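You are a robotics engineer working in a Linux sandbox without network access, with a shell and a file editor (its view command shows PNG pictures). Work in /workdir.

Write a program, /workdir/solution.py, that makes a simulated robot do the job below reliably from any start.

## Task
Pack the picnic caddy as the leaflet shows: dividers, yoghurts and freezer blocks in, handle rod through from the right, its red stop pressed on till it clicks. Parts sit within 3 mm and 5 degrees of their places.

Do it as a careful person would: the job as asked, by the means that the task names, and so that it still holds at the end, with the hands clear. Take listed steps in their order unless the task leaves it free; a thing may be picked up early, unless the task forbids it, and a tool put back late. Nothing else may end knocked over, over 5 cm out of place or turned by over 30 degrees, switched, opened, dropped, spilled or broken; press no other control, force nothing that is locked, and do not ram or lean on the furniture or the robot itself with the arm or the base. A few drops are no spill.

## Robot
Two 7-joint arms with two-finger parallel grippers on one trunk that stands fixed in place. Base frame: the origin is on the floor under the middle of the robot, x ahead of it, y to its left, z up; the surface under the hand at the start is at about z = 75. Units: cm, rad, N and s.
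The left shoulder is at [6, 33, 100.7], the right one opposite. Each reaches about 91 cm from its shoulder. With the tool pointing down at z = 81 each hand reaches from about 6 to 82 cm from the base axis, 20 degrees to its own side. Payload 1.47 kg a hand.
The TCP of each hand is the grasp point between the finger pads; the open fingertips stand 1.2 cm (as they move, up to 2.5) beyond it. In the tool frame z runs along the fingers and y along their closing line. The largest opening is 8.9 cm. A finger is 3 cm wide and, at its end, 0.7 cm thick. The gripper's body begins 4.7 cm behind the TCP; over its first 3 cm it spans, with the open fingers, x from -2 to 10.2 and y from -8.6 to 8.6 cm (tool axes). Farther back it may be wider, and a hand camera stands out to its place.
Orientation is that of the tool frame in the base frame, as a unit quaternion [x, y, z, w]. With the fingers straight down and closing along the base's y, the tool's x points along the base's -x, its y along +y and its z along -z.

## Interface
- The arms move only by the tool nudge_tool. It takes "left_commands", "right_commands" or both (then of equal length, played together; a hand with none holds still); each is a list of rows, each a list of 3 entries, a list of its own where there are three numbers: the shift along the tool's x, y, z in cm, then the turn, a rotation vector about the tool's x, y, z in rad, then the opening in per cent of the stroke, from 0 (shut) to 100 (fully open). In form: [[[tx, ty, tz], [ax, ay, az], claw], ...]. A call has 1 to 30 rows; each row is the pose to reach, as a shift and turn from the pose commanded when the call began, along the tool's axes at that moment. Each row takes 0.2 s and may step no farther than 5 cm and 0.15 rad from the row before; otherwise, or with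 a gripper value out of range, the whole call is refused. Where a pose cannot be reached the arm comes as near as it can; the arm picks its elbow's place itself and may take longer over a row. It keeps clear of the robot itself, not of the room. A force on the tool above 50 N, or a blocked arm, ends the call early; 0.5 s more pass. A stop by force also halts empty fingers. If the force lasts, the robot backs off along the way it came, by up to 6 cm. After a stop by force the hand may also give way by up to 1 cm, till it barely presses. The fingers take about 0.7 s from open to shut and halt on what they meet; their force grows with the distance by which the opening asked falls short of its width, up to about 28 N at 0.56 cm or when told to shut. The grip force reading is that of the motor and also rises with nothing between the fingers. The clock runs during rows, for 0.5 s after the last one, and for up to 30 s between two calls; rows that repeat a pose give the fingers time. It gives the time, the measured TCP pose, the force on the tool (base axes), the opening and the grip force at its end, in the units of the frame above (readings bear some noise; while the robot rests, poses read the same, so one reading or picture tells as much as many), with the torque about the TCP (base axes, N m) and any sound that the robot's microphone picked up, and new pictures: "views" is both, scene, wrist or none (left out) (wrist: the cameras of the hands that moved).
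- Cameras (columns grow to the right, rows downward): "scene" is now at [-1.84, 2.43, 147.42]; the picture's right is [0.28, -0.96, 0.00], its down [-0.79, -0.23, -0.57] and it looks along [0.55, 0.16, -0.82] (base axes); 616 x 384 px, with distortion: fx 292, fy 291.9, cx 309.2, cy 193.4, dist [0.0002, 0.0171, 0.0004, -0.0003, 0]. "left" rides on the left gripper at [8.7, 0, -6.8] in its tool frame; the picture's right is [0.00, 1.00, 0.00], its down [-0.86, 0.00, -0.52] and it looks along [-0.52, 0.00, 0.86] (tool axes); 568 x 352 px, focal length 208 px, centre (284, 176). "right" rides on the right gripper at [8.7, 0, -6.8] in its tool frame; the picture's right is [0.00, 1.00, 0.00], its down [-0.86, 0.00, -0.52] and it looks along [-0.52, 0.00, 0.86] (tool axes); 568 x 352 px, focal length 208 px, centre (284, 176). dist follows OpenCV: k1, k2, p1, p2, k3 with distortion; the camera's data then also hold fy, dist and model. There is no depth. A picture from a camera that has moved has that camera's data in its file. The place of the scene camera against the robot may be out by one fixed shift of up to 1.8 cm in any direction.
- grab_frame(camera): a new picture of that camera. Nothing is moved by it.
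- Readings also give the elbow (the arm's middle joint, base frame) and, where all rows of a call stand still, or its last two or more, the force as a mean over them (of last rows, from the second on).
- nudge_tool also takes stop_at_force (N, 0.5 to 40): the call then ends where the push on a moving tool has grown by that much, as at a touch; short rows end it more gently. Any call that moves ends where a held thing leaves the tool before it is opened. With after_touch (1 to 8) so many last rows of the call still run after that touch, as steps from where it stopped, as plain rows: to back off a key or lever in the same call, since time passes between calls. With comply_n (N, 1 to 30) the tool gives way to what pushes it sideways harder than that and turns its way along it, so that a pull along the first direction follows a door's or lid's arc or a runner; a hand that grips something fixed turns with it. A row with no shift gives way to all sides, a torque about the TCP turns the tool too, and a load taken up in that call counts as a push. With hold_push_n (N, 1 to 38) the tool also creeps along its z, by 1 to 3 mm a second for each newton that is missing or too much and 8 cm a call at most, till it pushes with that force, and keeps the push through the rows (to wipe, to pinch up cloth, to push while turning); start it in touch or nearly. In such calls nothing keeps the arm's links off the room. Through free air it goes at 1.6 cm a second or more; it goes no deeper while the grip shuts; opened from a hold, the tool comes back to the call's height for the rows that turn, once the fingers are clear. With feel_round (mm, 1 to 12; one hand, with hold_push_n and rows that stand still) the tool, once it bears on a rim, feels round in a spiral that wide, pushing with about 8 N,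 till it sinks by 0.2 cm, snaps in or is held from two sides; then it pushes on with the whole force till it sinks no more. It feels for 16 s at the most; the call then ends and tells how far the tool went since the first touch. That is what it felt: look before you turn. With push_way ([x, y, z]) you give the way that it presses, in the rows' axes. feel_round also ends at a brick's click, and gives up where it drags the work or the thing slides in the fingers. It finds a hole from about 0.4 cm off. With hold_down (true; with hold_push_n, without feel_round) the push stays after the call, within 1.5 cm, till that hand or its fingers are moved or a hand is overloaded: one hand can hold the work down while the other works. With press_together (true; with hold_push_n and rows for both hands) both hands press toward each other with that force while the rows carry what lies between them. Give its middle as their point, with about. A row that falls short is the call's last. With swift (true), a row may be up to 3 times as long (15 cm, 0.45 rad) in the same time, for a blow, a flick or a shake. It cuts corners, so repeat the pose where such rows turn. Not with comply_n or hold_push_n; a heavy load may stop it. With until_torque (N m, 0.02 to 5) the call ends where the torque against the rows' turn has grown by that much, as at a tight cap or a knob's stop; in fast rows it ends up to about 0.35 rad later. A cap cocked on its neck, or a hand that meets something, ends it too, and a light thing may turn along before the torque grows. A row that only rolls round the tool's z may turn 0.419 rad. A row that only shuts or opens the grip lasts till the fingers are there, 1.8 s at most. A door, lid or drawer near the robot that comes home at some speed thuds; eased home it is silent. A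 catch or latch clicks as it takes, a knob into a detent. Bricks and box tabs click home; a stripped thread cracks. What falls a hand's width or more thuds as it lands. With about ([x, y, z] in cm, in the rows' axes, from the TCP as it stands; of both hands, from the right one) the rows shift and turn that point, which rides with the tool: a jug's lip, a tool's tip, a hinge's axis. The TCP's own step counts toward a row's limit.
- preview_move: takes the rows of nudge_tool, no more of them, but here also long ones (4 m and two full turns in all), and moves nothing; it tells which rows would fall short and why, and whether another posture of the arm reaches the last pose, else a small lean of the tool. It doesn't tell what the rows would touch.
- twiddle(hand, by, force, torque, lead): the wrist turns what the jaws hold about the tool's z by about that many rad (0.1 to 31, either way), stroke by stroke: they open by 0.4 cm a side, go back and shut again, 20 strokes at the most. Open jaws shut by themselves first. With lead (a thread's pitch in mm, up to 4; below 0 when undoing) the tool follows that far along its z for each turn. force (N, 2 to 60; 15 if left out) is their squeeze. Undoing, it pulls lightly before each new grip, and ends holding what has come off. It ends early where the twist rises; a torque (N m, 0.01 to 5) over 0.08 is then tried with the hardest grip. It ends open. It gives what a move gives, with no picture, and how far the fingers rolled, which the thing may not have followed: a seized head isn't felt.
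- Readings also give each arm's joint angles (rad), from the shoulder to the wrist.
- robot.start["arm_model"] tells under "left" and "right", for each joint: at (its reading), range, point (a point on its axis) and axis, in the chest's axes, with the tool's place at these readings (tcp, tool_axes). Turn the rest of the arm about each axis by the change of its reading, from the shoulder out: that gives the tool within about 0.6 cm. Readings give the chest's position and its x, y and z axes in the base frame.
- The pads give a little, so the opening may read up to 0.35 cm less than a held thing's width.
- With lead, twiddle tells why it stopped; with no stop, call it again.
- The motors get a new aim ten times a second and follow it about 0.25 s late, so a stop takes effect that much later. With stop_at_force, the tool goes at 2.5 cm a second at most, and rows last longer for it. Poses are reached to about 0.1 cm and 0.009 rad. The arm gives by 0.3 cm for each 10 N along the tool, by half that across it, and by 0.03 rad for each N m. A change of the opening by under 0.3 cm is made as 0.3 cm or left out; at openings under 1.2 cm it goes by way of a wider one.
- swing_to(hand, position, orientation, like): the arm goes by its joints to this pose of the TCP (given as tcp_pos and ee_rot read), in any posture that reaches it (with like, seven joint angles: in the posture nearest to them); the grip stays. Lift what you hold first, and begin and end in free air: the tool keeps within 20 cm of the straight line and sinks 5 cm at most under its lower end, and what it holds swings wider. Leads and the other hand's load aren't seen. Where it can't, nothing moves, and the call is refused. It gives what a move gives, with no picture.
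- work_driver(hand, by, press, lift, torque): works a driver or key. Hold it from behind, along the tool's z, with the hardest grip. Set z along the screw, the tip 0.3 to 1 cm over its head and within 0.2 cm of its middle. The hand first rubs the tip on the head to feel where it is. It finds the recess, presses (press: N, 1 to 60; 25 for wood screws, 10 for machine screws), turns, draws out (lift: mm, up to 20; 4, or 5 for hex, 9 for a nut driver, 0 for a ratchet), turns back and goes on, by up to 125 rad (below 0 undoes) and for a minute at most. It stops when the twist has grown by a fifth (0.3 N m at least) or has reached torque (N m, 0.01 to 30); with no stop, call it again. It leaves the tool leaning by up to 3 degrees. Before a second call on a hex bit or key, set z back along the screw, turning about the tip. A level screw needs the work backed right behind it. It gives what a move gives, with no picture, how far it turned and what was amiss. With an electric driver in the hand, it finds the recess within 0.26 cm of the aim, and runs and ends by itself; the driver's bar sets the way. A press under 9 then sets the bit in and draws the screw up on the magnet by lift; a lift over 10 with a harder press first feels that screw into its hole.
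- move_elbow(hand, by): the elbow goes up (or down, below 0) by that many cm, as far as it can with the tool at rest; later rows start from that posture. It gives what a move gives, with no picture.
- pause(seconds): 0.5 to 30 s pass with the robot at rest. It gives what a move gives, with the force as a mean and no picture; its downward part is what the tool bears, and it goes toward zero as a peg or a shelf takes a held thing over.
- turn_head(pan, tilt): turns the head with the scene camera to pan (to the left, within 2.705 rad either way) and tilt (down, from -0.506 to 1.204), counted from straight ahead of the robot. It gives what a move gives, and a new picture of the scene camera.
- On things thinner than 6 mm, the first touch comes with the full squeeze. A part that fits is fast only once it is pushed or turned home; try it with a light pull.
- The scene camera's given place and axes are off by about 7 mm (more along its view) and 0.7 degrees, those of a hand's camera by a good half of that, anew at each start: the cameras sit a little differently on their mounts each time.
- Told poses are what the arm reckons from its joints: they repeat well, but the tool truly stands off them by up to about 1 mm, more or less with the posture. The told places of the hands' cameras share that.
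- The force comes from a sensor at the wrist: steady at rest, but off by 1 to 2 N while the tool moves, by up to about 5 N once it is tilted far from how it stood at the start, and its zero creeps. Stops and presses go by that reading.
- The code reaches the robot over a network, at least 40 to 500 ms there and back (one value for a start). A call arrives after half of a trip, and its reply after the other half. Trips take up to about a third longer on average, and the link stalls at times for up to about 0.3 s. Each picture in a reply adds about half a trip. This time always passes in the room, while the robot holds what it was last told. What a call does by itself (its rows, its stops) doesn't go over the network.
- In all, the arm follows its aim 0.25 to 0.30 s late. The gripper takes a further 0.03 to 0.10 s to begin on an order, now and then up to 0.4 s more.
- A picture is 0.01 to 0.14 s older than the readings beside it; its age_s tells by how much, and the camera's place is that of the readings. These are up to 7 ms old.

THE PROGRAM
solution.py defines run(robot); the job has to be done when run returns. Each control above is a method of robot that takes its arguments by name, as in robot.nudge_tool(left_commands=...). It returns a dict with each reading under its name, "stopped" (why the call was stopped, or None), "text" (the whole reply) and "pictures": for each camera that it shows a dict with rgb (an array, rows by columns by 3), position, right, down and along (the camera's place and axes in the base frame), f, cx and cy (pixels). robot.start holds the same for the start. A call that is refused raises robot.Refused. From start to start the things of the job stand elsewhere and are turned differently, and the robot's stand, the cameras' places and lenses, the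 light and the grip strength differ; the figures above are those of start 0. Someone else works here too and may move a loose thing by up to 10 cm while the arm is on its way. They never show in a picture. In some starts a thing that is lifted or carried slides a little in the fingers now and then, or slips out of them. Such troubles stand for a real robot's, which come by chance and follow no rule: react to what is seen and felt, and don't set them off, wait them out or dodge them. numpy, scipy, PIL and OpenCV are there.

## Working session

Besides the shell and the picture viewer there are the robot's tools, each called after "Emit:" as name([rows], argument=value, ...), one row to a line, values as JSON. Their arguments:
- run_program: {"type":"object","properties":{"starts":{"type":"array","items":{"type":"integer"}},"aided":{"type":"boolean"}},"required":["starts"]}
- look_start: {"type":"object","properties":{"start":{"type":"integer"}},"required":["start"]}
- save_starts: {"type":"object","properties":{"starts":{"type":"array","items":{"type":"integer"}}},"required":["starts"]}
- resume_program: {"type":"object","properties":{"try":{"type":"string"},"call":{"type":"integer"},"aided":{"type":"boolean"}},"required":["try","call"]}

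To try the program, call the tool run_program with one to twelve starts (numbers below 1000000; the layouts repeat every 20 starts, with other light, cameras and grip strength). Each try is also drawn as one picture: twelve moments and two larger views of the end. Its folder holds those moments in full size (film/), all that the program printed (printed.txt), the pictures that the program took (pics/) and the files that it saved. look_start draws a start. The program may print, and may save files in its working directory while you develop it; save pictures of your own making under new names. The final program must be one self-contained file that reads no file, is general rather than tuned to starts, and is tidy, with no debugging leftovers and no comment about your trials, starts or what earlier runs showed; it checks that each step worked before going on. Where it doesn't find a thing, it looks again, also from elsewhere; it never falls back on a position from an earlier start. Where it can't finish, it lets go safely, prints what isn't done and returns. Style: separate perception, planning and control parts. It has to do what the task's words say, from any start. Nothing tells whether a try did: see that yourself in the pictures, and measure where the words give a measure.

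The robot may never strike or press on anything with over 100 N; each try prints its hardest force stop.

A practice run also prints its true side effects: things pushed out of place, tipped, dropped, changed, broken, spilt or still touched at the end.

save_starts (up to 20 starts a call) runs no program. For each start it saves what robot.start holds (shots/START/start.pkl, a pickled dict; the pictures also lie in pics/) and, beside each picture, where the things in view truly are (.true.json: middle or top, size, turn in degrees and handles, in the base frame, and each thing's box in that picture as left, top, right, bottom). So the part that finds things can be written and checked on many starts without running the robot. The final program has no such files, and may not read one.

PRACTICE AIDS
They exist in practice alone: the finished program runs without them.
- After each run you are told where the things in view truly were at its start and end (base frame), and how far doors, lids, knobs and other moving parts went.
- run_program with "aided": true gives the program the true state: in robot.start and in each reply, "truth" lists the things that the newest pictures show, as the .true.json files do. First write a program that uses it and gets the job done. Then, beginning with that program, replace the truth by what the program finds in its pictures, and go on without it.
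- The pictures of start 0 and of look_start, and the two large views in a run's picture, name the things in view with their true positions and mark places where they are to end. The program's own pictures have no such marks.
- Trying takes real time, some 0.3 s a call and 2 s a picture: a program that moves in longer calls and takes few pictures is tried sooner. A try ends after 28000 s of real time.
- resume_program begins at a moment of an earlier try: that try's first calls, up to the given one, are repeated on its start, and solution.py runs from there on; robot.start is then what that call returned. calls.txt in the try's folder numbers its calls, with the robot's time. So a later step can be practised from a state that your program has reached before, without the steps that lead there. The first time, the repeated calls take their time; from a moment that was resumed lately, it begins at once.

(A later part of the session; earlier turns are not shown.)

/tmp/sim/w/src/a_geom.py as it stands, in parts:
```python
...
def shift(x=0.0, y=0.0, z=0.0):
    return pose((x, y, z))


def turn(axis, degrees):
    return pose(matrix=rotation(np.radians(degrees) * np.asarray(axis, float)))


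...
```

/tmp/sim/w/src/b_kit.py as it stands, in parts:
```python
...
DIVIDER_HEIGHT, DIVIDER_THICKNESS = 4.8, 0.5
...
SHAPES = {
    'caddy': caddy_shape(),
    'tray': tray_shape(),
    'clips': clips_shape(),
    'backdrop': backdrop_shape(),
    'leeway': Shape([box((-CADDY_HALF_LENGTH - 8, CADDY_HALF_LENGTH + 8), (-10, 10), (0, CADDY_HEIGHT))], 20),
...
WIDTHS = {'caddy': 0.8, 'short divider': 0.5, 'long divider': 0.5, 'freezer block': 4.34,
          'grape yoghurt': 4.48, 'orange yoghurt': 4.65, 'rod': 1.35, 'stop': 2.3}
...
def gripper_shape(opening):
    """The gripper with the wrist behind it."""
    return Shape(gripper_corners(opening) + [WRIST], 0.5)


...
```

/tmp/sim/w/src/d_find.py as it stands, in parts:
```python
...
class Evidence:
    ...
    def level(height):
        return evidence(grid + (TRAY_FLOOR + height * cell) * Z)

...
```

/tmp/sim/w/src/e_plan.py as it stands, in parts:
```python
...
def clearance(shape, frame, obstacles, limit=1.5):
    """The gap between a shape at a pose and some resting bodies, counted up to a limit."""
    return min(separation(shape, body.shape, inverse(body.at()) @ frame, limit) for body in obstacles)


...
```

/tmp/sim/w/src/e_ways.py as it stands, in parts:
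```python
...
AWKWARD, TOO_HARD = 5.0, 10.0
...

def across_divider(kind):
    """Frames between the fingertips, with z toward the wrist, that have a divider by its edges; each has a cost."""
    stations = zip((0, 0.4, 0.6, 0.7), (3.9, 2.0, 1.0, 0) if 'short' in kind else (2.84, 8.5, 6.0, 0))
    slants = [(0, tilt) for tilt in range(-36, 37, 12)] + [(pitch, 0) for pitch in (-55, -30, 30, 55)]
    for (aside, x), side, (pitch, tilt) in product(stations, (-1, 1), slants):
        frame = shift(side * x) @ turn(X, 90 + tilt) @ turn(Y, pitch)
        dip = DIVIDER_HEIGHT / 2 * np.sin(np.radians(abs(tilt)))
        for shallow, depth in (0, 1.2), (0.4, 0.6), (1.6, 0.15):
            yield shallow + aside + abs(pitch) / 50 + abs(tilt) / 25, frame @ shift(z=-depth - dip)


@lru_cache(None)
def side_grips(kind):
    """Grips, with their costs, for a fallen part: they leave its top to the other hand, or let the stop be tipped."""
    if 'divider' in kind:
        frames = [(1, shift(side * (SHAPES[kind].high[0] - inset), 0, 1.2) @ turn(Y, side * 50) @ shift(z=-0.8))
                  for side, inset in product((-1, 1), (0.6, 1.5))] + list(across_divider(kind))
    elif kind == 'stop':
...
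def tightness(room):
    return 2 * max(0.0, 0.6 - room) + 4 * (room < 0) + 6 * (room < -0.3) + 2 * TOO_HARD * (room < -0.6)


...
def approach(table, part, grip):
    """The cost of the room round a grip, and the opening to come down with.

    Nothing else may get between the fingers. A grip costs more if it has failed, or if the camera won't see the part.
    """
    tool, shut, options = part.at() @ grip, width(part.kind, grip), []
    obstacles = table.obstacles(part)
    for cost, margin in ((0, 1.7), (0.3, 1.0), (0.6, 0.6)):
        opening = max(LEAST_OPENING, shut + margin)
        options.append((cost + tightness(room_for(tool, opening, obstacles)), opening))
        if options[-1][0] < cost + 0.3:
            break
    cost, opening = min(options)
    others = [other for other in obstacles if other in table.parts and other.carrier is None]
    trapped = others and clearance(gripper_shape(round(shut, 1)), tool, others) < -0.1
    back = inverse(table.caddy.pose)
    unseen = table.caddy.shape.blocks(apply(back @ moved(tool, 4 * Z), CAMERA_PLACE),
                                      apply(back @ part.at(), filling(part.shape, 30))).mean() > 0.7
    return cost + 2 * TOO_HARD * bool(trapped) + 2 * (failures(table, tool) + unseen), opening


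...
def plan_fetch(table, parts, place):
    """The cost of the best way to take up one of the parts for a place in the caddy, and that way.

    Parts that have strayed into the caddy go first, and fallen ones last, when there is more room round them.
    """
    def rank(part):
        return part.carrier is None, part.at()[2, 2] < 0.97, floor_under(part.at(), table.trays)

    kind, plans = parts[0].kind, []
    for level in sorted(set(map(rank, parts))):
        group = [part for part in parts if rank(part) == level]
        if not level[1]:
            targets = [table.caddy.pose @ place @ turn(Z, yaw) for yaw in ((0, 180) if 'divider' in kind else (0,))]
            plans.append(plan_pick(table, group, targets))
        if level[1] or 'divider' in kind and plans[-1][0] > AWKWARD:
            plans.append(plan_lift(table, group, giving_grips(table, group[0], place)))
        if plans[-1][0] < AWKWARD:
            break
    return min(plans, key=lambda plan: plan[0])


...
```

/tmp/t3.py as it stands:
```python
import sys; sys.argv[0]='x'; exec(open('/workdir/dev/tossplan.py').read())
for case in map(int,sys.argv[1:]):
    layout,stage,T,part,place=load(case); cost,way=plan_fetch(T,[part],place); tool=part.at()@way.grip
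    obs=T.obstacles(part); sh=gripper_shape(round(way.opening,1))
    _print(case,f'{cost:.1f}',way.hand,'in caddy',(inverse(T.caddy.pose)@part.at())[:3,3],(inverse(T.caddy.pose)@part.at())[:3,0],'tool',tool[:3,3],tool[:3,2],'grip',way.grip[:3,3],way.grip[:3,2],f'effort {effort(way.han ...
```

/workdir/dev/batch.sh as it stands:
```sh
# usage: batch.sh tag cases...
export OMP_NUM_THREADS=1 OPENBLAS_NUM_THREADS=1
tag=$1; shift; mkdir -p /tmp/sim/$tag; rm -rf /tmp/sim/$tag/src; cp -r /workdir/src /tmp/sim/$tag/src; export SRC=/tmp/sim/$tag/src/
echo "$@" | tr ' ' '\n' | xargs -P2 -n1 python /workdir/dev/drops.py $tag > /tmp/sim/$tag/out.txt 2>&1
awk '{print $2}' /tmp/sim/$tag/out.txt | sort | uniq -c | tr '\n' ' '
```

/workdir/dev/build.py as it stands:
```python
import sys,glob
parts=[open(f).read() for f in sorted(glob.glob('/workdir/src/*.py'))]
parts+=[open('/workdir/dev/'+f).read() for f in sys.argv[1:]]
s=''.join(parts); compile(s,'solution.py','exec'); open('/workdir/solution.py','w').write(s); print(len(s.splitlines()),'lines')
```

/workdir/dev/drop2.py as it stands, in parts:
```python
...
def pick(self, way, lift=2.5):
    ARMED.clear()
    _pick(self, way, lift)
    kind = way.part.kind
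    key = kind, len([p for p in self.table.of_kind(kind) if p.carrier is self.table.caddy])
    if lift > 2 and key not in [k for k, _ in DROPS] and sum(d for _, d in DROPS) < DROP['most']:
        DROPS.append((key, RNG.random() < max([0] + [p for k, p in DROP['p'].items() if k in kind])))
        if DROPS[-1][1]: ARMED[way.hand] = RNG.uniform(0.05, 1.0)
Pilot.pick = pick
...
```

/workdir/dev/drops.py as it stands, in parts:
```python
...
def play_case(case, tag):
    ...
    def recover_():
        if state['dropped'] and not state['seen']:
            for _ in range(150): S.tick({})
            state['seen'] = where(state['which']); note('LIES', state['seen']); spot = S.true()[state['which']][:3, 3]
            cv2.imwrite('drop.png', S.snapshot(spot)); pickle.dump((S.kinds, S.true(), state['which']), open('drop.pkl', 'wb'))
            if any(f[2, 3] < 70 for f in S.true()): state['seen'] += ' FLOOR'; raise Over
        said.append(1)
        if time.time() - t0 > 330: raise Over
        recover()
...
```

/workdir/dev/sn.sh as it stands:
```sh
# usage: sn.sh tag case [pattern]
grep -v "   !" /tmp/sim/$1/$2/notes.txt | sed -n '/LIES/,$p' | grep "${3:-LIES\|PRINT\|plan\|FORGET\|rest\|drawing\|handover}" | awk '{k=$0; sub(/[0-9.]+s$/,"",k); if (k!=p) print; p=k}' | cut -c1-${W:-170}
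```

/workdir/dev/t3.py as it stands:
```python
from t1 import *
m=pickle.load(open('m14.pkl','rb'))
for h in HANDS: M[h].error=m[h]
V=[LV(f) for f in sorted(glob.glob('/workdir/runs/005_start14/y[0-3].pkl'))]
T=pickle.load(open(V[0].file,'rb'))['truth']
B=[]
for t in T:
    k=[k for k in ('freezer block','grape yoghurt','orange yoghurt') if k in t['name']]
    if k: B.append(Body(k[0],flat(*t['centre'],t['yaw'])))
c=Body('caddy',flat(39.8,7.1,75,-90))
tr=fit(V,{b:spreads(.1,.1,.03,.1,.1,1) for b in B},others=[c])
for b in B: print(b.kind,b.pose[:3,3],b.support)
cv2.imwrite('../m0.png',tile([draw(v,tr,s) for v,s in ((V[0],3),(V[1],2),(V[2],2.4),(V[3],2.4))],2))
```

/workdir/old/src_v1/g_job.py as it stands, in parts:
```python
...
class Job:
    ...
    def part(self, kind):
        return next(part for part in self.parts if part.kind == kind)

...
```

```bash
cd /workdir && pkill -f drops.py; for c in 10014 10033 10008 10073; do echo == $c; bash dev/sn.sh w $c "LIES\|PRINT\|plan\|FORGET\|rest\|feel" | head -14; done; cat src/f_arms.py
```

```text
== 10014
42 6 LIES caddy [-8.6 -2.6  3.9] tilt 91
53 24   rest short divider in caddy [-8.56 -2.62  4.  ] [-1.    0.03 -0.01] 0.99
53 24   plan short divider 8.2 left [56.03 28.24 79.04] tool z [-0.04 -0.01 -1.  ] grip [-4.47 -0.99  0.  ] yaw 179 open 6.5 8.0s
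60 35   feel left 7 True short [-0.05 -0.03  3.27] [-0.4  0.2  0.4]
60 35 PRINT put in the short divider: the fingers met something on their way to the short divider
64 36   plan short divider 9.02 left [56.01 28.22 79.01] tool z [ 0.38 -0.02 -0.92] grip [-4.84 -0.65  0.  ] yaw 179 open 6.5 8.1s
70 44   feel left 7 True short [-0.05  0.02  2.97] [-0.1  0.   0.1]
70 44 PRINT put in the short divider: the fingers met something on their way to the short divider
74 45   plan short divider 10.22 left [55.99 28.22 79.04] tool z [-0.04 -0.01 -1.  ] grip [-4.47 -0.99  0.  ] yaw 179 open 6.5 8.5s
80 53   feel left 7 True short [-0.06 -0.04  3.27] [-0.4  0.1  0.4]
80 53 PRINT put in the short divider: the fingers met something on their way to the short divider
84 54   plan short divider 11.03 left [56.05 28.22 79.  ] tool z [ 0.38 -0.02 -0.92] grip [-4.84 -0.65  0.  ] yaw 179 open 6.5 8.9s
90 63   feel left 7 True short [-0.07  0.02  2.9 ] [-0.2  0.1  0.1]
90 63 PRINT put in the short divider: the fingers met something on their way to the short divider
== 10033
42 6 LIES caddy [-2.8  1.7  3.7] tilt 91
53 24   rest short divider in caddy [-2.78  1.72  3.77] [-1.   -0.04 -0.02] 0.97
53 24   plan short divider 3.19 right [61.21 13.33 78.79] tool z [ 0.48 -0.02 -0.88] grip [ 2.   -1.14  0.  ] yaw 1 open 6.5 4.2s
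62 44   feel right 7 False short [ 0.  0. -0.] [0. 0. 0.]
64 47 PRINT put in the short divider: the short divider is not between the fingers
68 48   plan short divider 3.44 right [61.21 13.1  78.75] tool z [ 0.48 -0.03 -0.87] grip [-1.   -1.14  0.  ] yaw 0 open 6.5 5.2s
74 59   feel right 7 False short [0.01 0.   0.  ] [0. 0. 0.]
76 61 PRINT put in the short divider: the short divider is not between the fingers
80 63   plan short divider 3.01 left [61.12 12.88 78.69] tool z [-0.02 -0.02 -1.  ] grip [ 2.57 -0.99  0.  ] yaw 179 open 6.5 3.8s
88 81   feel left 7 False short [-0.  0.  0.] [0. 0. 0.]
99 99   feel right 7 True short [-1.17 -2.55  2.52] [-1.2 -2.3  2.2]
99 99 PRINT put in the short divider: the fingers met something on their way to the short divider
111 115   feel right 7 True short [-1.42 -3.06  2.77] [-1.2 -1.9  1.9]
111 115 PRINT put in the short divider: the fingers met something on their way to the short divider
== 10008
42 6 LIES caddy [-8.4 -2.   3.7] tilt 89
53 23   rest short divider in caddy [-8.39 -2.    3.77] [-1.   -0.03 -0.  ] 0.99
53 23   plan short divider 9.37 left [51.07 27.99 78.81] tool z [ 0. -0. -1.] grip [-4.47 -0.99  0.  ] yaw -173 open 5.4 9.5s
53 23   plan short divider 2.21 left [46.71 57.23 77.8 ] tool z [ 0.01 -0.41 -0.91] grip [-0.61  0.    2.88] yaw -89 open 2.2 11.5s
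59 32   feel left 7 False short [0. 0. 0.] [0. 0. 0.]
68 52   feel left 6 False short [ 0.01  0.   -0.  ] [-0.  -0.  -0.2]
74 54   feel left 3 True short [ 0.01 -0.01  0.88] [0.5 0.4 1.1]
85 57   feel left 3 True short [0.01 0.   0.88] [0.7 0.1 1.1]
96 61   feel left 3 True short [ 0.04 -0.02  0.93] [ 0.4 -0.7  1.2]
103 63   feel left 3 True short [ 0.03 -0.02  0.92] [ 0.8 -1.   1.1]
110 66   feel left 3 True short [ 0.03 -0.01  0.93] [ 0.6 -0.9  1.1]
117 68   feel left 3 True short [0.03 0.   0.92] [ 0.6 -0.7  1.3]
124 70   feel left 3 True short [ 0.03 -0.02  0.91] [ 0.4 -0.6  0.9]
131 72   feel left 3 True short [ 0.04 -0.01  0.92] [ 0.7 -1.   1.1]
== 10073
42 8 LIES caddy [-8.4 -1.7  5.7] tilt 90
53 25   rest short divider in caddy [-8.39 -1.72  5.81] [-1.    0.06 -0.05] 0.93
53 25   plan short divider 10.24 left [37.71 23.78 80.84] tool z [ 0.03  0.55 -0.84] grip [3.9  0.15 0.11] yaw 177 open 5.18 18.0s
53 25   plan short divider 0.02 left [35.72 54.3  77.81] tool z [ 0. -0. -1.] grip [0.   0.   1.81] yaw -89 open 2.2 18.8s
59 34   feel left 7 False short [-0.   -0.   -0.01] [0. 0. 0.]
68 54   feel left 6 False short [ 0. -0.  0.] [ 0.   0.  -0.2]
74 58   feel left 3 False short [0. 0. 0.] [ 0.   0.  -0.2]
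75 63   feel left 5 True short [0.02 0.   0.41] [0. 0. 0.]
75 63   rest short divider in caddy [0.  0.  3.1] [0. 0. 1.] 0.99
79 66   plan short divider 10.46 left [37.69 23.75 80.84] tool z [ 0.03  0.55 -0.84] grip [3.9  0.15 0.11] yaw 177 open 5.18 18.9s
86 77   feel left 7 True short [-0.07 -1.71  2.56] [-0.  -0.7 -0.2]
86 77 PRINT put in the short divider: the fingers met something on their way to the short divider
90 79   plan short divider 10.84 right [37.69 23.85 80.83] tool z [ 0.5  -0.06 -0.86] grip [-5.  -1.9  0. ] yaw -2 open 5.4 18.6s
97 90   feel right 7 True short [-0.15  0.07  1.99] [-0.2  0.1  0.2]


# ======================================================================================
# Control: the arms
# ======================================================================================

class Arms:
    """Moves the hands to poses in the base frame and keeps the latest readings."""

    def __init__(self, robot):
        self.robot, self.state = robot, robot.start
        self.asked = self.openings
        self.clicked = False

    @property
    def tools(self):
        return {hand: pose(self.state[f'{hand}_tcp_pos'], Rotation.from_quat(self.state[f'{hand}_ee_rot']).as_matrix())
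                for hand in HANDS}

    @property
    def openings(self):
        return {hand: float(self.state[f'{hand}_opening']) for hand in HANDS}

    @property
    def elbows(self):
        return {hand: np.array(self.state[f'{hand}_elbow'], float) for hand in HANDS}

    def note(self, reply):
        self.state = reply
        self.clicked |= any(word in str(reply.get('heard')) for word in ('snap', 'click'))
        return reply['stopped']

    def rows(self, hand, steps):
        claw = float(np.clip(100 * self.asked[hand] / FULL_OPENING, 0, 100))
        return {f'{hand}_commands': [[step[:3, 3].tolist(), rotvec(step).tolist(), claw] for step in steps]}

    def send(self, hand, steps, **options):
        """One call, with poses relative to the commanded one; tells why it was stopped, if so."""
        return self.note(self.robot.nudge_tool(**self.rows(hand, steps), **options))

    def advance_both(self, way):
        """Shift both hands by this much along their own x axes, away from their cameras."""
        steps = [shift(x=-part) for part in np.linspace(0, way, 4 + int(abs(way) / 0.3))[1:]]
        return self.note(self.robot.nudge_tool(**self.rows('left', steps), **self.rows('right', steps)))

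    def follow(self, hand, poses, **options):
        origin = self.tools[hand]
        poses = line(origin, poses[0], 4.5)[:-1] + poses
        while poses:
            count = 1
            while count < min(30, len(poses)) and gap(origin, poses[count])[1] < 165:
                count += 1
            stopped = self.send(hand, [inverse(origin) @ frame for frame in poses[:count]], **options)
            if stopped:
                return stopped
            origin, poses = poses[count - 1], poses[count:]
        return None

    def go(self, hand, goal, step=2.0, **options):
        """Move in a straight line through free air."""
        self.arrive(hand, goal, self.follow(hand, line(self.tools[hand], goal, step) + [goal], **options))

    def land(self, hand, goal):
        """Go down to a pose, ready to stop at anything that has been put in the way."""
        if np.greater(gap(self.tools[hand], goal), (0.3, 1)).any():
            self.go(hand, goal, 1.0, stop_at_force=10)

    def arrive(self, hand, goal, stopped, slack=1):
        distance, angle = gap(self.tools[hand], goal)
        if stopped or distance > slack or angle > 4 * slack:
            raise Trouble(f'the {hand} hand fell short by {distance:.1f} cm ({stopped or "out of reach"})')

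    def feel(self, hand, goal, force, step=0.15):
        """Move in a straight line till the push has grown by the force; tells whether it did."""
        held = self.holds(hand)
        stopped = self.follow(hand, line(self.tools[hand], goal, step), stop_at_force=force)
        if held and not self.holds(hand) or stopped and 'force' not in stopped:
            raise Trouble(f'the {hand} hand was stopped ({stopped})')
        return bool(stopped)

    def holds(self, hand):
        return self.openings[hand] - self.asked[hand] > 0.12

    def grip(self, hand, opening):
        """Ask for an opening; gives the one that the fingers came to."""
        self.asked[hand] = opening
        self.send(hand, [np.eye(4)] * 2)
        return self.openings[hand]

    def force(self, hand):
        return np.array(self.state[f'{hand}_wrist_force'], float)

    def turning(self, hand, goal):
        """Roughly the change of yaw toward a pose that keeps the last joint within its range."""
        return SIDES[hand] * (posture(hand, goal)[2] - np.degrees(self.state[f'{hand}_joint angles'][6]))

    def limbs(self, hand):
        return limbs(hand, self.tools[hand], self.openings[hand], self.elbows[hand])

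    def raise_elbow(self, hand):
        """The elbow strays as the hand moves and turns; bring it back on top, away from the room."""
        wanted, elbow = posture(hand, self.tools[hand])[1], self.elbows[hand]
        if np.linalg.norm(elbow - wanted) > 10 and elbow[2] < wanted[2] - 1:
            self.note(self.robot.move_elbow(hand=hand, by=float(wanted[2] - elbow[2] + 1)))

    def wound_up(self, hand):
        """Whether the shoulder has turned nearly to its end, as it may when the elbow passes over it."""
        return abs(self.state[f'{hand}_joint angles'][0]) > (2.8 if self.holds(hand) else 2.3)

    def unwind(self, hand):
        """Turn the shoulder back, with the hand in open air."""
        position, orientation, angles = (self.state[f'{hand}_{key}'] for key in ('tcp_pos', 'ee_rot', 'joint angles'))
        like = [-float(np.radians(bearing(hand, position))), 0.0, 0.0, *angles[3:]]
        self.note(self.robot.swing_to(hand=hand, position=position, orientation=orientation, like=like))

    def travel(self, hand, poses):
        """Follow a long path through free air, minding the elbow on the way."""
        while poses:
            start = self.tools[hand]
            count = next((i for i, frame in enumerate(poses[:-6]) if gap(start, frame)[1] > 95), len(poses))
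            self.arrive(hand, poses[count - 1], self.follow(hand, poses[:count]), 3)
            self.raise_elbow(hand)
            poses = poses[count:]
```

```bash
cd /workdir && python - <<'E'
import sys; sys.path.insert(0,'dev'); from ed import F
s=open('src/e_ways.py').read()
a=s.index('def across_divider'); b=s.index('@lru_cache(None)\ndef side_grips')
s=s[:a]+'''def across_divider(kind):
    """Frames between the fingertips, with z toward the wrist, that have a divider by its edges; each has a cost.

    The last ones take just an end that sticks out of the caddy.
    """
    stations = zip((0, 0.4, 0.6, 0.7), (3.9, 2.0, 1.0, 0) if 'short' in kind else (2.84, 8.5, 6.0, 0))
    slants = [(0, tilt) for tilt in range(-36, 37, 12)] + [(pitch, 0) for pitch in (-55, -30, 30, 55)]
    ends = zip((0.8, 1.4), SHAPES[kind].high[0] + np.array([-0.6, 0.5]))
    for (aside, x), (pitch, tilt) in [*product(stations, slants), *product(ends, [(0, 0), (30, 0), (55, 0)])]:
        dip = DIVIDER_HEIGHT / 2 * np.sin(np.radians(abs(tilt)))
        dip += max(0.0, x + 1 - SHAPES[kind].high[0]) * np.sin(np.radians(pitch))
        for side, (shallow, depth) in product((-1, 1), ((0, 1.2), (0.4, 0.6), (1.6, 0.15))):
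            frame = shift(side * x) @ turn(X, 90 + tilt) @ turn(Y, side * pitch) @ shift(z=-depth - dip)
            yield shallow + aside + abs(pitch) / 50 + abs(tilt) / 25, frame


'''+s[b:]
open('src/e_ways.py','w').write(s)
with F('src/e_ways.py') as f:
    f.sub('''    others = [other for other in obstacles if other in table.parts and other.carrier is None]
''','''    by_the_edges = 'divider' in part.kind and shut > WIDTHS[part.kind]
    others = [other for other in obstacles if other in table.parts and other.carrier is None
              or by_the_edges and table.caddy in (other, other.carrier)]
''')
    f.sub('''        if plans[-1][0] < AWKWARD:
            break''','''        if plans[-1][0] < (AWKWARD if level[0] else TOO_HARD):
            break''')
E
export OMP_NUM_THREADS=1 OPENBLAS_NUM_THREADS=1
echo 10008 10014 10058 10073 10084 10033 10110 10126 10128 10125 | xargs -P2 -n5 python /tmp/t3.py | cut -c1-230
```

```text
10008 6.3 left in caddy [-8.39 -2.    3.75] [-0.03  0.86 -0.5 ] tool [45.76 27.31 83.3 ] [-0.    0.01 -1.  ] grip [-6.92 -1.25  0.  ] [ 0.5   0.87 -0.  ] effort 0.0 appr 1.1 [('caddy', 0.04)]
10033 4.7 left in caddy [-2.79  1.72  3.67] [ 0.05 -0.87 -0.48] tool [65.71 13.47 83.14] [-0.02 -0.02 -1.  ] grip [-6.1   1.72  0.  ] [ 0.5  -0.87 -0.  ] effort 0.1 appr 0.1 []
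10014 5.0 left in caddy [-8.58 -2.62  3.95] [-0.03 -0.84  0.54] tool [50.82 28.38 82.67] [-0.04 -0.02 -1.  ] grip [6.4  0.34 0.  ] [-0.5  -0.87 -0.  ] effort 0.0 appr 1.1 [('caddy', 0.07)]
10110 4.5 left in caddy [7.9  1.99 3.75] [ 0.05 -0.87 -0.5 ] tool [46.2  -0.53 82.84] [-0.   -0.02 -1.  ] grip [-5.87 -1.33  0.  ] [ 0.5   0.87 -0.  ] effort 0.0 appr 1.3 [('caddy', 0.1)]
10058 29.9 left in caddy [ 8.21 -1.26  3.56] [ 0.06 -0.89  0.46] tool [41.25 -7.66 82.4 ] [ 0.04  0.03 -1.  ] grip [ 6.7  -0.86  0.  ] [-0.5   0.87 -0.  ] effort 0.0 appr 26.1 [('caddy', -0.3)]
10126 30.5 left in caddy [-8.96  1.12  4.55] [ 0.03 -0.87 -0.49] tool [54.68  9.42 82.94] [-0.07  0.38 -0.92] grip [-6.4   0.34  0.  ] [ 0.5  -0.87 -0.  ] effort 0.0 appr 26.0 [('caddy', -0.25), ('short divider', 0.18)]
10073 5.8 right in caddy [-8.41 -1.72  5.72] [0.05 1.   0.  ] tool [31.51 24.07 82.91] [-0. -0. -1.] grip [-6.2  -2.19  0.  ] [ 0.  1. -0.] effort 0.4 appr 1.1 [('caddy', 0.03)]
10084 5.8 left in caddy [-8.54 -2.13  3.79] [ 0.03 -0.86  0.51] tool [52.86 17.94 83.38] [-0.01  0.02 -1.  ] grip [6.92 1.25 0.  ] [-0.5  -0.87 -0.  ] effort 0.0 appr 0.8 [('caddy', 0.19)]
10128 30.3 left in caddy [-2.18 -0.27  0.93] [ 0.85 -0.53 -0.  ] tool [52.75 20.   77.59] [-0.19  0.09 -0.98] grip [ 2.   -1.66  0.35] [ 0.    0.98 -0.21] effort 0.0 appr 25.7 [('tray', np.float64(-0.2)), ('tray', np.float64(-0.2)
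10125 10.4 right in caddy [-7.35 -0.54  5.69] [-0.2   0.97 -0.13] tool [44.35  7.31 82.11] [ 0.75  0.01 -0.66] grip [-3.43  1.    0.  ] [ 0.82 -0.57 -0.  ] effort 0.0 appr 5.8 [('caddy', -0.29)]
```

```bash
cd /workdir && python - <<'E'
import sys; sys.path.insert(0,'dev'); from ed import F
with F('src/e_ways.py') as f:
    f.sub('''    by_the_edges = 'divider' in part.kind and shut > WIDTHS[part.kind]
    others = [other for other in obstacles if other in table.parts and other.carrier is None
              or by_the_edges and table.caddy in (other, other.carrier)]
''','''    if part.carrier and shut > WIDTHS[part.kind]:
        cost += tightness(clearance(gripper_shape(round(shut, 1)), tool, obstacles)) / 2
    others = [other for other in obstacles if other in table.parts and other.carrier is None]
''')
E
sed -i 's/time.time() - t0 > 330/time.time() - t0 > 150/' dev/drops.py
timeout 575 bash dev/batch.sh w 10008 10014 10033 10073 10058 10084 10110 10126 10128 10125; cat /tmp/sim/w/out.txt | cut -c1-200
```

```text
      3 FAIL       7 ok 10014 ok L4 s2 short divider | caddy [-8.6 -2.6  3.9] tilt 91 | troubles 1 calls 54 F5 25s 
10008 ok L9 s0 short divider | caddy [-8.4 -2.   3.7] tilt 89 | troubles 1 calls 51 F5 30s 
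10033 ok L15 s1 short divider | caddy [-2.8  1.7  3.7] tilt 91 | troubles 1 calls 52 F5 35s 
10073 ok L16 s1 short divider | caddy [-8.4 -1.7  5.7] tilt 90 | troubles 2 calls 89 F7 93s 
10084 ok L2 s0 short divider | caddy [-8.5 -2.1  3.8] tilt 89 | troubles 1 calls 52 F5 33s 
10110 ok L14 s2 short divider | caddy [7.9 2.  3.8] tilt 89 | troubles 1 calls 50 F5 48s 
10058 FAIL L6 s2 short divider | caddy [ 8.2 -1.3  3.6] tilt 92 | troubles 6 calls 60 F20 159s ['short divider']
10128 ok L9 s0 short divider | caddy [-2.2 -0.3  0.9] tilt 90 | troubles 3 calls 161 F5 91s 
10126 FAIL L10 s2 short divider | caddy [-9.   1.1  4.6] tilt 67 | troubles 6 calls 60 F10 178s ['short divider']
10125 FAIL L10 s1 short divider | caddy [-7.3 -0.5  5.7] tilt 76 | troubles 9 calls 111 F17 111s ['short divider']
```

```bash
cd /workdir && sed -i "s/^DROP = .*/DROP = dict(p={'divider': 0.65}, most=3, skip=('yoghurt', 'block', 'rod', 'stop', 'check'))/; s/RNG.uniform(0.05, 1.0)/RNG.uniform(0.45, 1.0)/" dev/drop2.py && python dev/build.py hooks.py drop2.py
```

```text
2942 lines
```

Emit:
run_program(starts=[3000,3005,3007,3016,2001,2002,2009,2017], aided=true)

```text
start 3000: the program ran to its end; ended at 655 s after 305 calls; force stops 0; side effects: none; picture: runs/064_start3000/film.png
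truly, at the start (base frame, cm): wooden picnic caddy middle [45.5, 18.0, 82.8], turned 130.0 degrees; short divider middle [42.7, 58.4, 77.8], turned -90.0 degrees; short divider middle [42.7, 43.6, 77.8], turned -90.0 degrees; short divider middle [37.7, 58.4, 77.8], turned -90.0 degrees; long divider middle [47.5, 51.0, 77.8], turned -90.0 degrees; handle rod middle [32.3, 51.0, 77.0], turned -74.0 degrees; sealed grape yoghurt middle [43.0, -1.2, 80.3], turned -89.0 degrees; sealed grape yoghurt middle [43.2, -8.8, 80.3], turned -89.0 degrees; sealed grape yoghurt middle [43.4, -16.4, 80.3], turned -89.0 degrees; blue freezer block middle [43.5, -24.0, 80.2], turned -89.0 degrees; sealed orange yoghurt middle [33.8, -1.4, 80.3], turned -89.0 degrees; sealed orange yoghurt middle [34.0, -9.0, 80.3], turned -89.0 degrees; sealed orange yoghurt middle [34.2, -16.6, 80.3], turned -89.0 degrees; blue freezer block middle [34.3, -24.2, 80.2], turned -89.0 degrees; red end stop middle [37.3, 43.6, 76.3], turned -90.0 degrees; right caddy tray middle [38.7, -12.7, 75.6], turned -89.0 degrees
truly, at the end (base frame, cm): wooden picnic caddy middle [44.1, 17.0, 82.8], turned -90.0 degrees; short divider middle [44.0, 11.3, 78.1], turned 180.0 degrees; short divider middle [44.1, 22.6, 78.1], turned 0.0 degrees; short divider middle [44.0, 17.0, 78.1], turned 180.0 degrees; long divider middle [44.1, 16.9, 78.1], turned 90.0 degrees; handle rod middle [32.3, 51.0, 77.0], turned -147.0 degrees; sealed grape yoghurt middle [43.0, -1.2, 80.3], turned -89.0 degrees; sealed grape yoghurt middle [43.2, -8.8, 80.3], turned -89.0 degrees; sealed grape yoghurt middle [43.4, -16.4, 80.3], turned -89.0 degrees; blue freezer block middle [43.5, -24.0, 80.2], turned -89.0 degrees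; sealed orange yoghurt middle [33.8, -1.4, 80.3], turned -89.0 degrees; sealed orange yoghurt middle [34.0, -9.0, 80.3], turned -89.0 degrees; sealed orange yoghurt middle [34.2, -16.6, 80.3], turned -89.0 degrees; blue freezer block middle [34.3, -24.2, 80.2], turned -89.0 degrees; red end stop middle [37.3, 43.6, 76.3], turned -90.0 degrees; left caddy tray middle [39.5, 51.0, 75.9], turned -90.0 degrees
[54] put in the short divider: the short divider slipped out of the left hand
[75] put in the short divider: the short divider is not between the fingers
[241] put in the long divider: the long divider slipped out of the left hand
[305] Not done: seat the freezer block; seat the freezer block; seat the grape yoghurt; seat the grape yoghurt; seat the grape yoghurt; 
calls 305 clock 655

start 3005: the program ran to its end; ended at 756 s after 330 calls; force stops 0; side effects: none; picture: runs/064_start3005/film.png
truly, at the start (base frame, cm): wooden picnic caddy middle [49.0, 0.0, 82.8], turned -95.0 degrees; short divider middle [41.8, 38.0, 77.8], turned -90.0 degrees; short divider middle [41.8, 23.2, 77.8], turned -90.0 degrees; short divider middle [36.8, 38.0, 77.8], turned -90.0 degrees; long divider middle [46.6, 30.6, 77.8], turned -90.0 degrees; handle rod middle [31.4, 30.6, 77.0], turned -74.0 degrees; sealed grape yoghurt middle [42.4, -18.9, 80.3], turned -88.0 degrees; sealed grape yoghurt middle [42.7, -26.5, 80.3], turned -88.0 degrees; sealed grape yoghurt middle [43.0, -34.1, 80.3], turned -88.0 degrees; blue freezer block middle [43.3, -41.7, 80.2], turned -88.0 degrees; sealed orange yoghurt middle [33.2, -19.2, 80.3], turned -88.0 degrees; sealed orange yoghurt middle [33.5, -26.8, 80.3], turned -88.0 degrees; sealed orange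 yoghurt middle [33.8, -34.4, 80.3], turned -88.0 degrees; blue freezer block middle [34.1, -42.0, 80.2], turned -88.0 degrees; red end stop middle [36.4, 23.2, 76.3], turned -90.0 degrees; right caddy tray middle [38.3, -30.5, 75.6], turned -88.0 degrees
truly, at the end (base frame, cm): wooden picnic caddy middle [49.0, -0.1, 82.8], turned -95.0 degrees; short divider middle [48.5, -5.8, 78.1], turned 175.0 degrees; short divider middle [49.5, 5.6, 78.1], turned -5.0 degrees; short divider middle [49.0, -0.1, 78.1], turned -5.0 degrees; long divider middle [49.0, -0.1, 78.1], turned 85.0 degrees; handle rod middle [31.1, 30.2, 77.0], turned -165.0 degrees; sealed grape yoghurt middle [42.4, -18.9, 80.3], turned -88.0 degrees; sealed grape yoghurt middle [42.7, -26.5, 80.3], turned -88.0 degrees; sealed grape yoghurt middle [43.0, -34.1, 80.3], turned -88.0 degrees; blue freezer block middle [43.3, -41.7, 80.2], turned -88.0 degrees; sealed orange yoghurt middle [33.2, -19.2, 80.3], turned -88.0 degrees; sealed orange yoghurt middle [33.5, -26.8, 80.3], turned -88.0 degrees; sealed orange yoghurt middle [33.8, -34.4, 80.3], turned -88.0 degrees; blue freezer block middle [34.1, -42.0, 80.2], turned -88.0 degrees; red end stop middle [35.7, 23.0, 76.3], turned -86.0 degrees; right caddy tray middle [38.3, -30.5, 75.6], turned -88.0 degrees
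[36] put in the short divider: the short divider slipped out of the left hand
[161] put in the short divider: the fingers met something on their way to the short divider
[182] put in the short divider: the left hand fell short by 0.2 cm (stopped in row 5 (left hand): the held thing left the tool; the comm
[330] Not done: seat the freezer block; seat the freezer block; seat the grape yoghurt; seat the grape yoghurt; seat the grape yoghurt; 
calls 330 clock 756

start 3007: the program ran to its end; ended at 2446 s after 1474 calls; force stops 0; side effects: none; picture: runs/064_start3007/film.png
truly, at the start (base frame, cm): wooden picnic caddy middle [59.6, 10.9, 82.8], turned -95.0 degrees; short divider middle [52.3, 48.3, 77.8], turned -89.0 degrees; short divider middle [52.6, 33.5, 77.8], turned -89.0 degrees; short divider middle [47.3, 48.2, 77.8], turned -89.0 degrees; long divider middle [57.2, 41.0, 77.8], turned -89.0 degrees; handle rod middle [42.0, 40.7, 77.0], turned -73.0 degrees; sealed grape yoghurt middle [53.5, -8.3, 80.3], turned -90.0 degrees; sealed grape yoghurt middle [53.5, -15.9, 80.3], turned -90.0 degrees; sealed grape yoghurt middle [53.5, -23.5, 80.3], turned -90.0 degrees; blue freezer block middle [53.5, -31.1, 80.2], turned -90.0 degrees; sealed orange yoghurt middle [44.3, -8.3, 80.3], turned -90.0 degrees; sealed orange yoghurt middle [44.3, -15.9, 80.3], turned -90.0 degrees; sealed orange yoghurt middle [44.3, -23.5, 80.3], turned -90.0 degrees; blue freezer block middle [44.3, -31.1, 80.2], turned -90.0 degrees; red end stop middle [47.2, 33.4, 76.3], turned -89.0 degrees; right caddy tray middle [48.9, -19.7, 75.6], turned -90.0 degrees
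truly, at the end (base frame, cm): wooden picnic caddy middle [53.9, 9.2, 82.8], turned -89.0 degrees; short divider middle [50.1, 48.1, 77.0], turned -89.0 degrees; short divider middle [56.3, 13.4, 75.9], turned -95.0 degrees; short divider middle [45.1, 47.4, 77.1], turned -89.0 degrees; long divider middle [57.1, 41.0, 77.8], turned -89.0 degrees; handle rod middle [42.0, 40.7, 77.0], turned -90.0 degrees; sealed grape yoghurt middle [53.6, -8.5, 80.3], turned -90.0 degrees; sealed grape yoghurt middle [53.5, -16.1, 80.3], turned -90.0 degrees; sealed grape yoghurt middle [53.5, -23.7, 80.3], turned -90.0 degrees; blue freezer block middle [53.4, -31.3, 80.2], turned -90.0 degrees; sealed orange yoghurt middle [44.4, -8.4, 80.3], turned -90.0 degrees; sealed orange yoghurt middle [44.3, -16.0, 80.3], turned -90.0 degrees; sealed orange yoghurt middle [44.3, -23.6, 80.3], turned -90.0 degrees; blue freezer block middle [44.2, -31.2, 80.2], turned -90.0 degrees; red end stop middle [47.1, 33.4, 76.3], turned -89.0 degrees; left caddy tray middle [49.1, 40.8, 75.9], turned -89.0 degrees
[35] put in the short divider: the short divider slipped out of the left hand
[249] put in the short divider: it does not go into its grooves
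[1474] Not done: put in the short divider; put in the short divider; put in the short divider; put in the long divider
calls 1474 clock 2446

start 3016: the program ran to its end; ended at 601 s after 234 calls; force stops 0; side effects: none; picture: runs/064_start3016/film.png
truly, at the start (base frame, cm): wooden picnic caddy middle [40.9, 15.4, 82.8], turned 95.0 degrees; short divider middle [35.7, 54.3, 77.8], turned -89.0 degrees; short divider middle [35.9, 39.5, 77.8], turned -89.0 degrees; short divider middle [30.7, 54.2, 77.8], turned -89.0 degrees; long divider middle [40.6, 46.9, 77.8], turned -89.0 degrees; handle rod middle [25.4, 46.7, 77.0], turned -73.0 degrees; sealed grape yoghurt middle [37.5, -4.6, 80.3], turned -89.0 degrees; sealed grape yoghurt middle [37.6, -12.2, 80.3], turned -89.0 degrees; sealed grape yoghurt middle [37.8, -19.8, 80.3], turned -89.0 degrees; blue freezer block middle [38.0, -27.4, 80.2], turned -89.0 degrees; sealed orange yoghurt middle [28.3, -4.8, 80.3], turned -89.0 degrees; sealed orange yoghurt middle [28.4, -12.4, 80.3], turned -89.0 degrees; sealed orange yoghurt middle [28.6, -20.0, 80.3], turned -89.0 degrees; blue freezer block middle [28.8, -27.6, 80.2], turned -89.0 degrees; red end stop middle [30.5, 39.4, 76.3], turned -89.0 degrees; caddy leaflet middle [65.5, 15.5, 88.3], turned -90.0 degrees
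truly, at the end (base frame, cm): wooden picnic caddy middle [39.5, 15.4, 82.8], turned -89.0 degrees; short divider middle [39.4, 21.1, 78.1], turned -179.0 degrees; short divider middle [39.5, 9.7, 78.1], turned 1.0 degrees; short divider middle [39.5, 15.4, 78.1], turned -179.0 degrees; long divider middle [39.5, 15.4, 78.1], turned 91.0 degrees; handle rod middle [25.4, 46.7, 77.0], turned -96.0 degrees; sealed grape yoghurt middle [37.5, -4.6, 80.3], turned -89.0 degrees; sealed grape yoghurt middle [37.6, -12.2, 80.3], turned -89.0 degrees; sealed grape yoghurt middle [37.8, -19.8, 80.3], turned -89.0 degrees; blue freezer block middle [38.0, -27.4, 80.2], turned -89.0 degrees; sealed orange yoghurt middle [28.3, -4.8, 80.3], turned -89.0 degrees; sealed orange yoghurt middle [28.4, -12.4, 80.3], turned -89.0 degrees; sealed orange yoghurt middle [28.6, -20.0, 80.3], turned -89.0 degrees; blue freezer block middle [28.8, -27.6, 80.2], turned -89.0 degrees; red end stop middle [30.5, 39.4, 76.3], turned -89.0 degrees; mug middle [52.0, 54.5, 79.7], turned 110.0 degrees
[55] put in the short divider: the short divider slipped out of the left hand
[171] put in the long divider: the long divider slipped out of the left hand
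[234] Not done: seat the freezer block; seat the freezer block; seat the grape yoghurt; seat the grape yoghurt; seat the grape yoghurt; 
calls 234 clock 601

start 2001: the program ran to its end; ended at 574 s after 260 calls; force stops 0; side effects: none; picture: runs/064_start2001/film.png
truly, at the start (base frame, cm): wooden picnic caddy middle [46.4, 20.5, 82.8], turned -86.0 degrees; short divider middle [42.6, 57.2, 77.8], turned -90.0 degrees; short divider middle [42.5, 42.4, 77.8], turned -90.0 degrees; short divider middle [37.6, 57.2, 77.8], turned -90.0 degrees; long divider middle [47.3, 49.7, 77.8], turned -90.0 degrees; handle rod middle [32.1, 49.9, 77.0], turned -75.0 degrees; sealed grape yoghurt middle [42.9, 0.2, 80.3], turned -90.0 degrees; sealed grape yoghurt middle [42.9, -7.4, 80.3], turned -90.0 degrees; sealed grape yoghurt middle [42.9, -15.0, 80.3], turned -90.0 degrees; blue freezer block middle [42.8, -22.6, 80.2], turned -90.0 degrees; sealed orange yoghurt middle [33.7, 0.3, 80.3], turned -90.0 degrees; sealed orange yoghurt middle [33.7, -7.3, 80.3], turned -90.0 degrees; sealed orange yoghurt middle [33.7, -14.9, 80.3], turned -90.0 degrees; blue freezer block middle [33.6, -22.5, 80.2], turned -90.0 degrees; red end stop middle [37.1, 42.4, 76.3], turned -90.0 degrees; right caddy tray middle [38.3, -11.1, 75.6], turned -90.0 degrees
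truly, at the end (base frame, cm): wooden picnic caddy middle [46.4, 20.3, 82.8], turned -86.0 degrees; short divider middle [46.0, 26.0, 78.1], turned -176.0 degrees; short divider middle [46.9, 14.6, 78.1], turned 4.0 degrees; short divider middle [46.5, 20.3, 78.1], turned -176.0 degrees; long divider middle [46.5, 20.3, 78.1], turned 94.0 degrees; handle rod middle [32.1, 49.9, 77.0], turned -116.0 degrees; sealed grape yoghurt middle [42.9, 0.2, 80.3], turned -90.0 degrees; sealed grape yoghurt middle [42.9, -7.4, 80.3], turned -90.0 degrees; sealed grape yoghurt middle [42.9, -15.0, 80.3], turned -90.0 degrees; blue freezer block middle [42.8, -22.6, 80.2], turned -90.0 degrees; sealed orange yoghurt middle [33.7, 0.3, 80.3], turned -90.0 degrees; sealed orange yoghurt middle [33.7, -7.3, 80.3], turned -90.0 degrees; sealed orange yoghurt middle [33.7, -14.9, 80.3], turned -90.0 degrees; blue freezer block middle [33.6, -22.5, 80.2], turned -90.0 degrees; red end stop middle [37.1, 42.4, 76.3], turned -90.0 degrees; left caddy tray middle [39.4, 49.8, 75.9], turned -90.0 degrees
[36] put in the short divider: the short divider slipped out of the left hand
[205] put in the long divider: the long divider slipped out of the left hand
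[260] Not done: seat the freezer block; seat the freezer block; seat the grape yoghurt; seat the grape yoghurt; seat the grape yoghurt; 
calls 260 clock 574

start 2002: the program ran to its end; ended at 555 s after 249 calls; force stops 0; side effects: none; picture: runs/064_start2002/film.png
truly, at the start (base frame, cm): wooden picnic caddy middle [60.6, 9.9, 82.8], turned -88.0 degrees; short divider middle [56.7, 48.9, 77.8], turned -93.0 degrees; short divider middle [56.0, 34.1, 77.8], turned -93.0 degrees; short divider middle [51.7, 49.1, 77.8], turned -93.0 degrees; long divider middle [61.1, 41.2, 77.8], turned -93.0 degrees; handle rod middle [45.9, 42.0, 77.0], turned -77.0 degrees; sealed grape yoghurt middle [57.7, -11.0, 80.3], turned -87.0 degrees; sealed grape yoghurt middle [58.1, -18.5, 80.3], turned -87.0 degrees; sealed grape yoghurt middle [58.4, -26.1, 80.3], turned -87.0 degrees; blue freezer block middle [58.8, -33.7, 80.2], turned -87.0 degrees; sealed orange yoghurt middle [48.5, -11.4, 80.3], turned -87.0 degrees; sealed orange yoghurt middle [48.9, -19.0, 80.3], turned -87.0 degrees; sealed orange yoghurt middle [49.2, -26.6, 80.3], turned -87.0 degrees; blue freezer block middle [49.6, -34.2, 80.2], turned -87.0 degrees; red end stop middle [50.6, 34.3, 76.3], turned -93.0 degrees; right caddy tray middle [53.6, -22.6, 75.6], turned -87.0 degrees
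truly, at the end (base frame, cm): wooden picnic caddy middle [60.5, 9.8, 82.8], turned -88.0 degrees; short divider middle [60.5, 9.7, 78.1], turned 2.0 degrees; short divider middle [60.4, 15.5, 78.1], turned 2.0 degrees; short divider middle [60.7, 4.0, 78.1], turned -178.0 degrees; long divider middle [60.6, 9.7, 78.1], turned -88.0 degrees; handle rod middle [46.0, 42.0, 77.0], turned -168.0 degrees; sealed grape yoghurt middle [57.7, -11.0, 80.3], turned -87.0 degrees; sealed grape yoghurt middle [58.1, -18.5, 80.3], turned -87.0 degrees; sealed grape yoghurt middle [58.4, -26.1, 80.3], turned -87.0 degrees; blue freezer block middle [58.8, -33.7, 80.2], turned -87.0 degrees; sealed orange yoghurt middle [48.5, -11.4, 80.3], turned -87.0 degrees; sealed orange yoghurt middle [48.9, -19.0, 80.3], turned -87.0 degrees; sealed orange yoghurt middle [49.2, -26.6, 80.3], turned -87.0 degrees; blue freezer block middle [49.6, -34.2, 80.2], turned -87.0 degrees; red end stop middle [50.6, 34.3, 76.3], turned -93.0 degrees; left caddy tray middle [53.2, 41.6, 75.9], turned -93.0 degrees
[93] put in the short divider: the short divider slipped out of the left hand
[169] put in the short divider: the short divider is not where it was
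[186] put in the long divider: the long divider slipped out of the left hand
[249] Not done: seat the freezer block; seat the freezer block; seat the grape yoghurt; seat the grape yoghurt; seat the grape yoghurt; 
calls 249 clock 555

start 2009: the program ran to its end; ended at 635 s after 274 calls; force stops 0; side effects: pc cross b on the floor; picture: runs/064_start2009/film.png
truly, at the start (base frame, cm): wooden picnic caddy middle [53.8, 19.8, 82.8], turned -85.0 degrees; short divider middle [46.7, 57.2, 77.8], turned -89.0 degrees; short divider middle [47.0, 42.4, 77.8], turned -89.0 degrees; short divider middle [41.7, 57.1, 77.8], turned -89.0 degrees; long divider middle [51.6, 49.9, 77.8], turned -89.0 degrees; handle rod middle [36.4, 49.6, 77.0], turned -73.0 degrees; sealed grape yoghurt middle [48.9, 0.9, 80.3], turned -91.0 degrees; sealed grape yoghurt middle [48.8, -6.7, 80.3], turned -91.0 degrees; sealed grape yoghurt middle [48.8, -14.3, 80.3], turned -91.0 degrees; blue freezer block middle [48.7, -21.9, 80.2], turned -91.0 degrees; sealed orange yoghurt middle [39.7, 1.0, 80.3], turned -91.0 degrees; sealed orange yoghurt middle [39.6, -6.6, 80.3], turned -91.0 degrees; sealed orange yoghurt middle [39.6, -14.2, 80.3], turned -91.0 degrees; blue freezer block middle [39.5, -21.8, 80.2], turned -91.0 degrees; red end stop middle [41.6, 42.3, 76.3], turned -89.0 degrees; right caddy tray middle [44.2, -10.5, 75.6], turned -91.0 degrees
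truly, at the end (base frame, cm): wooden picnic caddy middle [53.9, 20.1, 82.8], turned -86.0 degrees; short divider middle [53.5, 25.8, 78.1], turned 4.0 degrees; short divider middle [34.8, 49.0, 2.4], turned 150.0 degrees; short divider middle [53.9, 20.2, 78.1], turned 4.0 degrees; long divider middle [51.5, 50.0, 77.8], turned -89.0 degrees; handle rod middle [36.3, 49.6, 77.0], turned -84.0 degrees; sealed grape yoghurt middle [48.9, 0.9, 80.3], turned -91.0 degrees; sealed grape yoghurt middle [48.8, -6.7, 80.3], turned -91.0 degrees; sealed grape yoghurt middle [48.8, -14.3, 80.3], turned -91.0 degrees; blue freezer block middle [48.7, -21.9, 80.2], turned -91.0 degrees; sealed orange yoghurt middle [39.7, 1.0, 80.3], turned -91.0 degrees; sealed orange yoghurt middle [39.6, -6.6, 80.3], turned -91.0 degrees; sealed orange yoghurt middle [39.6, -14.2, 80.3], turned -91.0 degrees; blue freezer block middle [39.5, -21.8, 80.2], turned -91.0 degrees; red end stop middle [41.4, 42.2, 76.3], turned -89.0 degrees; left caddy tray middle [43.5, 49.8, 75.9], turned -89.0 degrees
[34] put in the short divider: the short divider slipped out of the left hand
[246] put in the short divider: no short divider was found
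[274] Not done: put in the short divider; put in the long divider
calls 274 clock 635

start 2017: the program ran to its end; ended at 1305 s after 450 calls; force stops 0; side effects: none; picture: runs/064_start2017/film.png
truly, at the start (base frame, cm): wooden picnic caddy middle [48.2, 6.0, 82.8], turned -76.0 degrees; short divider middle [40.4, 44.5, 77.8], turned -89.0 degrees; short divider middle [40.7, 29.7, 77.8], turned -89.0 degrees; short divider middle [35.4, 44.4, 77.8], turned -89.0 degrees; long divider middle [45.4, 37.2, 77.8], turned -89.0 degrees; handle rod middle [30.2, 36.9, 77.0], turned -73.0 degrees; sealed grape yoghurt middle [43.8, -13.2, 80.3], turned -90.0 degrees; sealed grape yoghurt middle [43.8, -20.8, 80.3], turned -90.0 degrees; sealed grape yoghurt middle [43.8, -28.4, 80.3], turned -90.0 degrees; blue freezer block middle [43.7, -36.0, 80.2], turned -90.0 degrees; sealed orange yoghurt middle [34.6, -13.1, 80.3], turned -90.0 degrees; sealed orange yoghurt middle [34.6, -20.7, 80.3], turned -90.0 degrees; sealed orange yoghurt middle [34.6, -28.3, 80.3], turned -90.0 degrees; blue freezer block middle [34.5, -35.9, 80.2], turned -90.0 degrees; red end stop middle [35.3, 29.6, 76.3], turned -89.0 degrees; left caddy tray middle [37.4, 37.0, 75.9], turned -89.0 degrees
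truly, at the end (base frame, cm): wooden picnic caddy middle [43.2, 5.9, 82.8], turned -89.0 degrees; short divider middle [43.1, 11.6, 78.1], turned 1.0 degrees; short divider middle [43.3, 5.9, 78.1], turned 1.0 degrees; short divider middle [34.0, 10.0, 75.2], turned -84.0 degrees; long divider middle [45.4, 37.3, 77.8], turned -89.0 degrees; handle rod middle [30.2, 5.9, 75.9], turned -87.0 degrees; sealed grape yoghurt middle [43.8, -13.2, 80.3], turned -90.0 degrees; sealed grape yoghurt middle [43.8, -20.8, 80.3], turned -90.0 degrees; sealed grape yoghurt middle [43.8, -28.4, 80.3], turned -90.0 degrees; blue freezer block middle [43.7, -36.0, 80.2], turned -90.0 degrees; sealed orange yoghurt middle [34.6, -13.1, 80.3], turned -90.0 degrees; sealed orange yoghurt middle [34.6, -20.7, 80.3], turned -90.0 degrees; sealed orange yoghurt middle [34.6, -28.3, 80.3], turned -90.0 degrees; blue freezer block middle [34.5, -35.9, 80.2], turned -90.0 degrees; red end stop middle [35.3, 29.6, 76.3], turned -89.0 degrees; left caddy tray middle [37.4, 37.0, 75.9], turned -89.0 degrees
[52] put in the short divider: the short divider slipped out of the left hand
[142] put in the short divider: the left hand fell short by 39.8 cm (stopped in row 4 (left hand): the held thing left the tool; the com
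[163] put in the short divider: the left hand fell short by 3.2 cm (stopped in row 5 (left hand): the held thing left the tool; the comm
[238] put in the short divider: room had to be made round the short divider
[265] put in the short divider: the fingers met something on their way to the short divider
[450] Not done: put in the short divider; put in the long divider
calls 450 clock 1305
```

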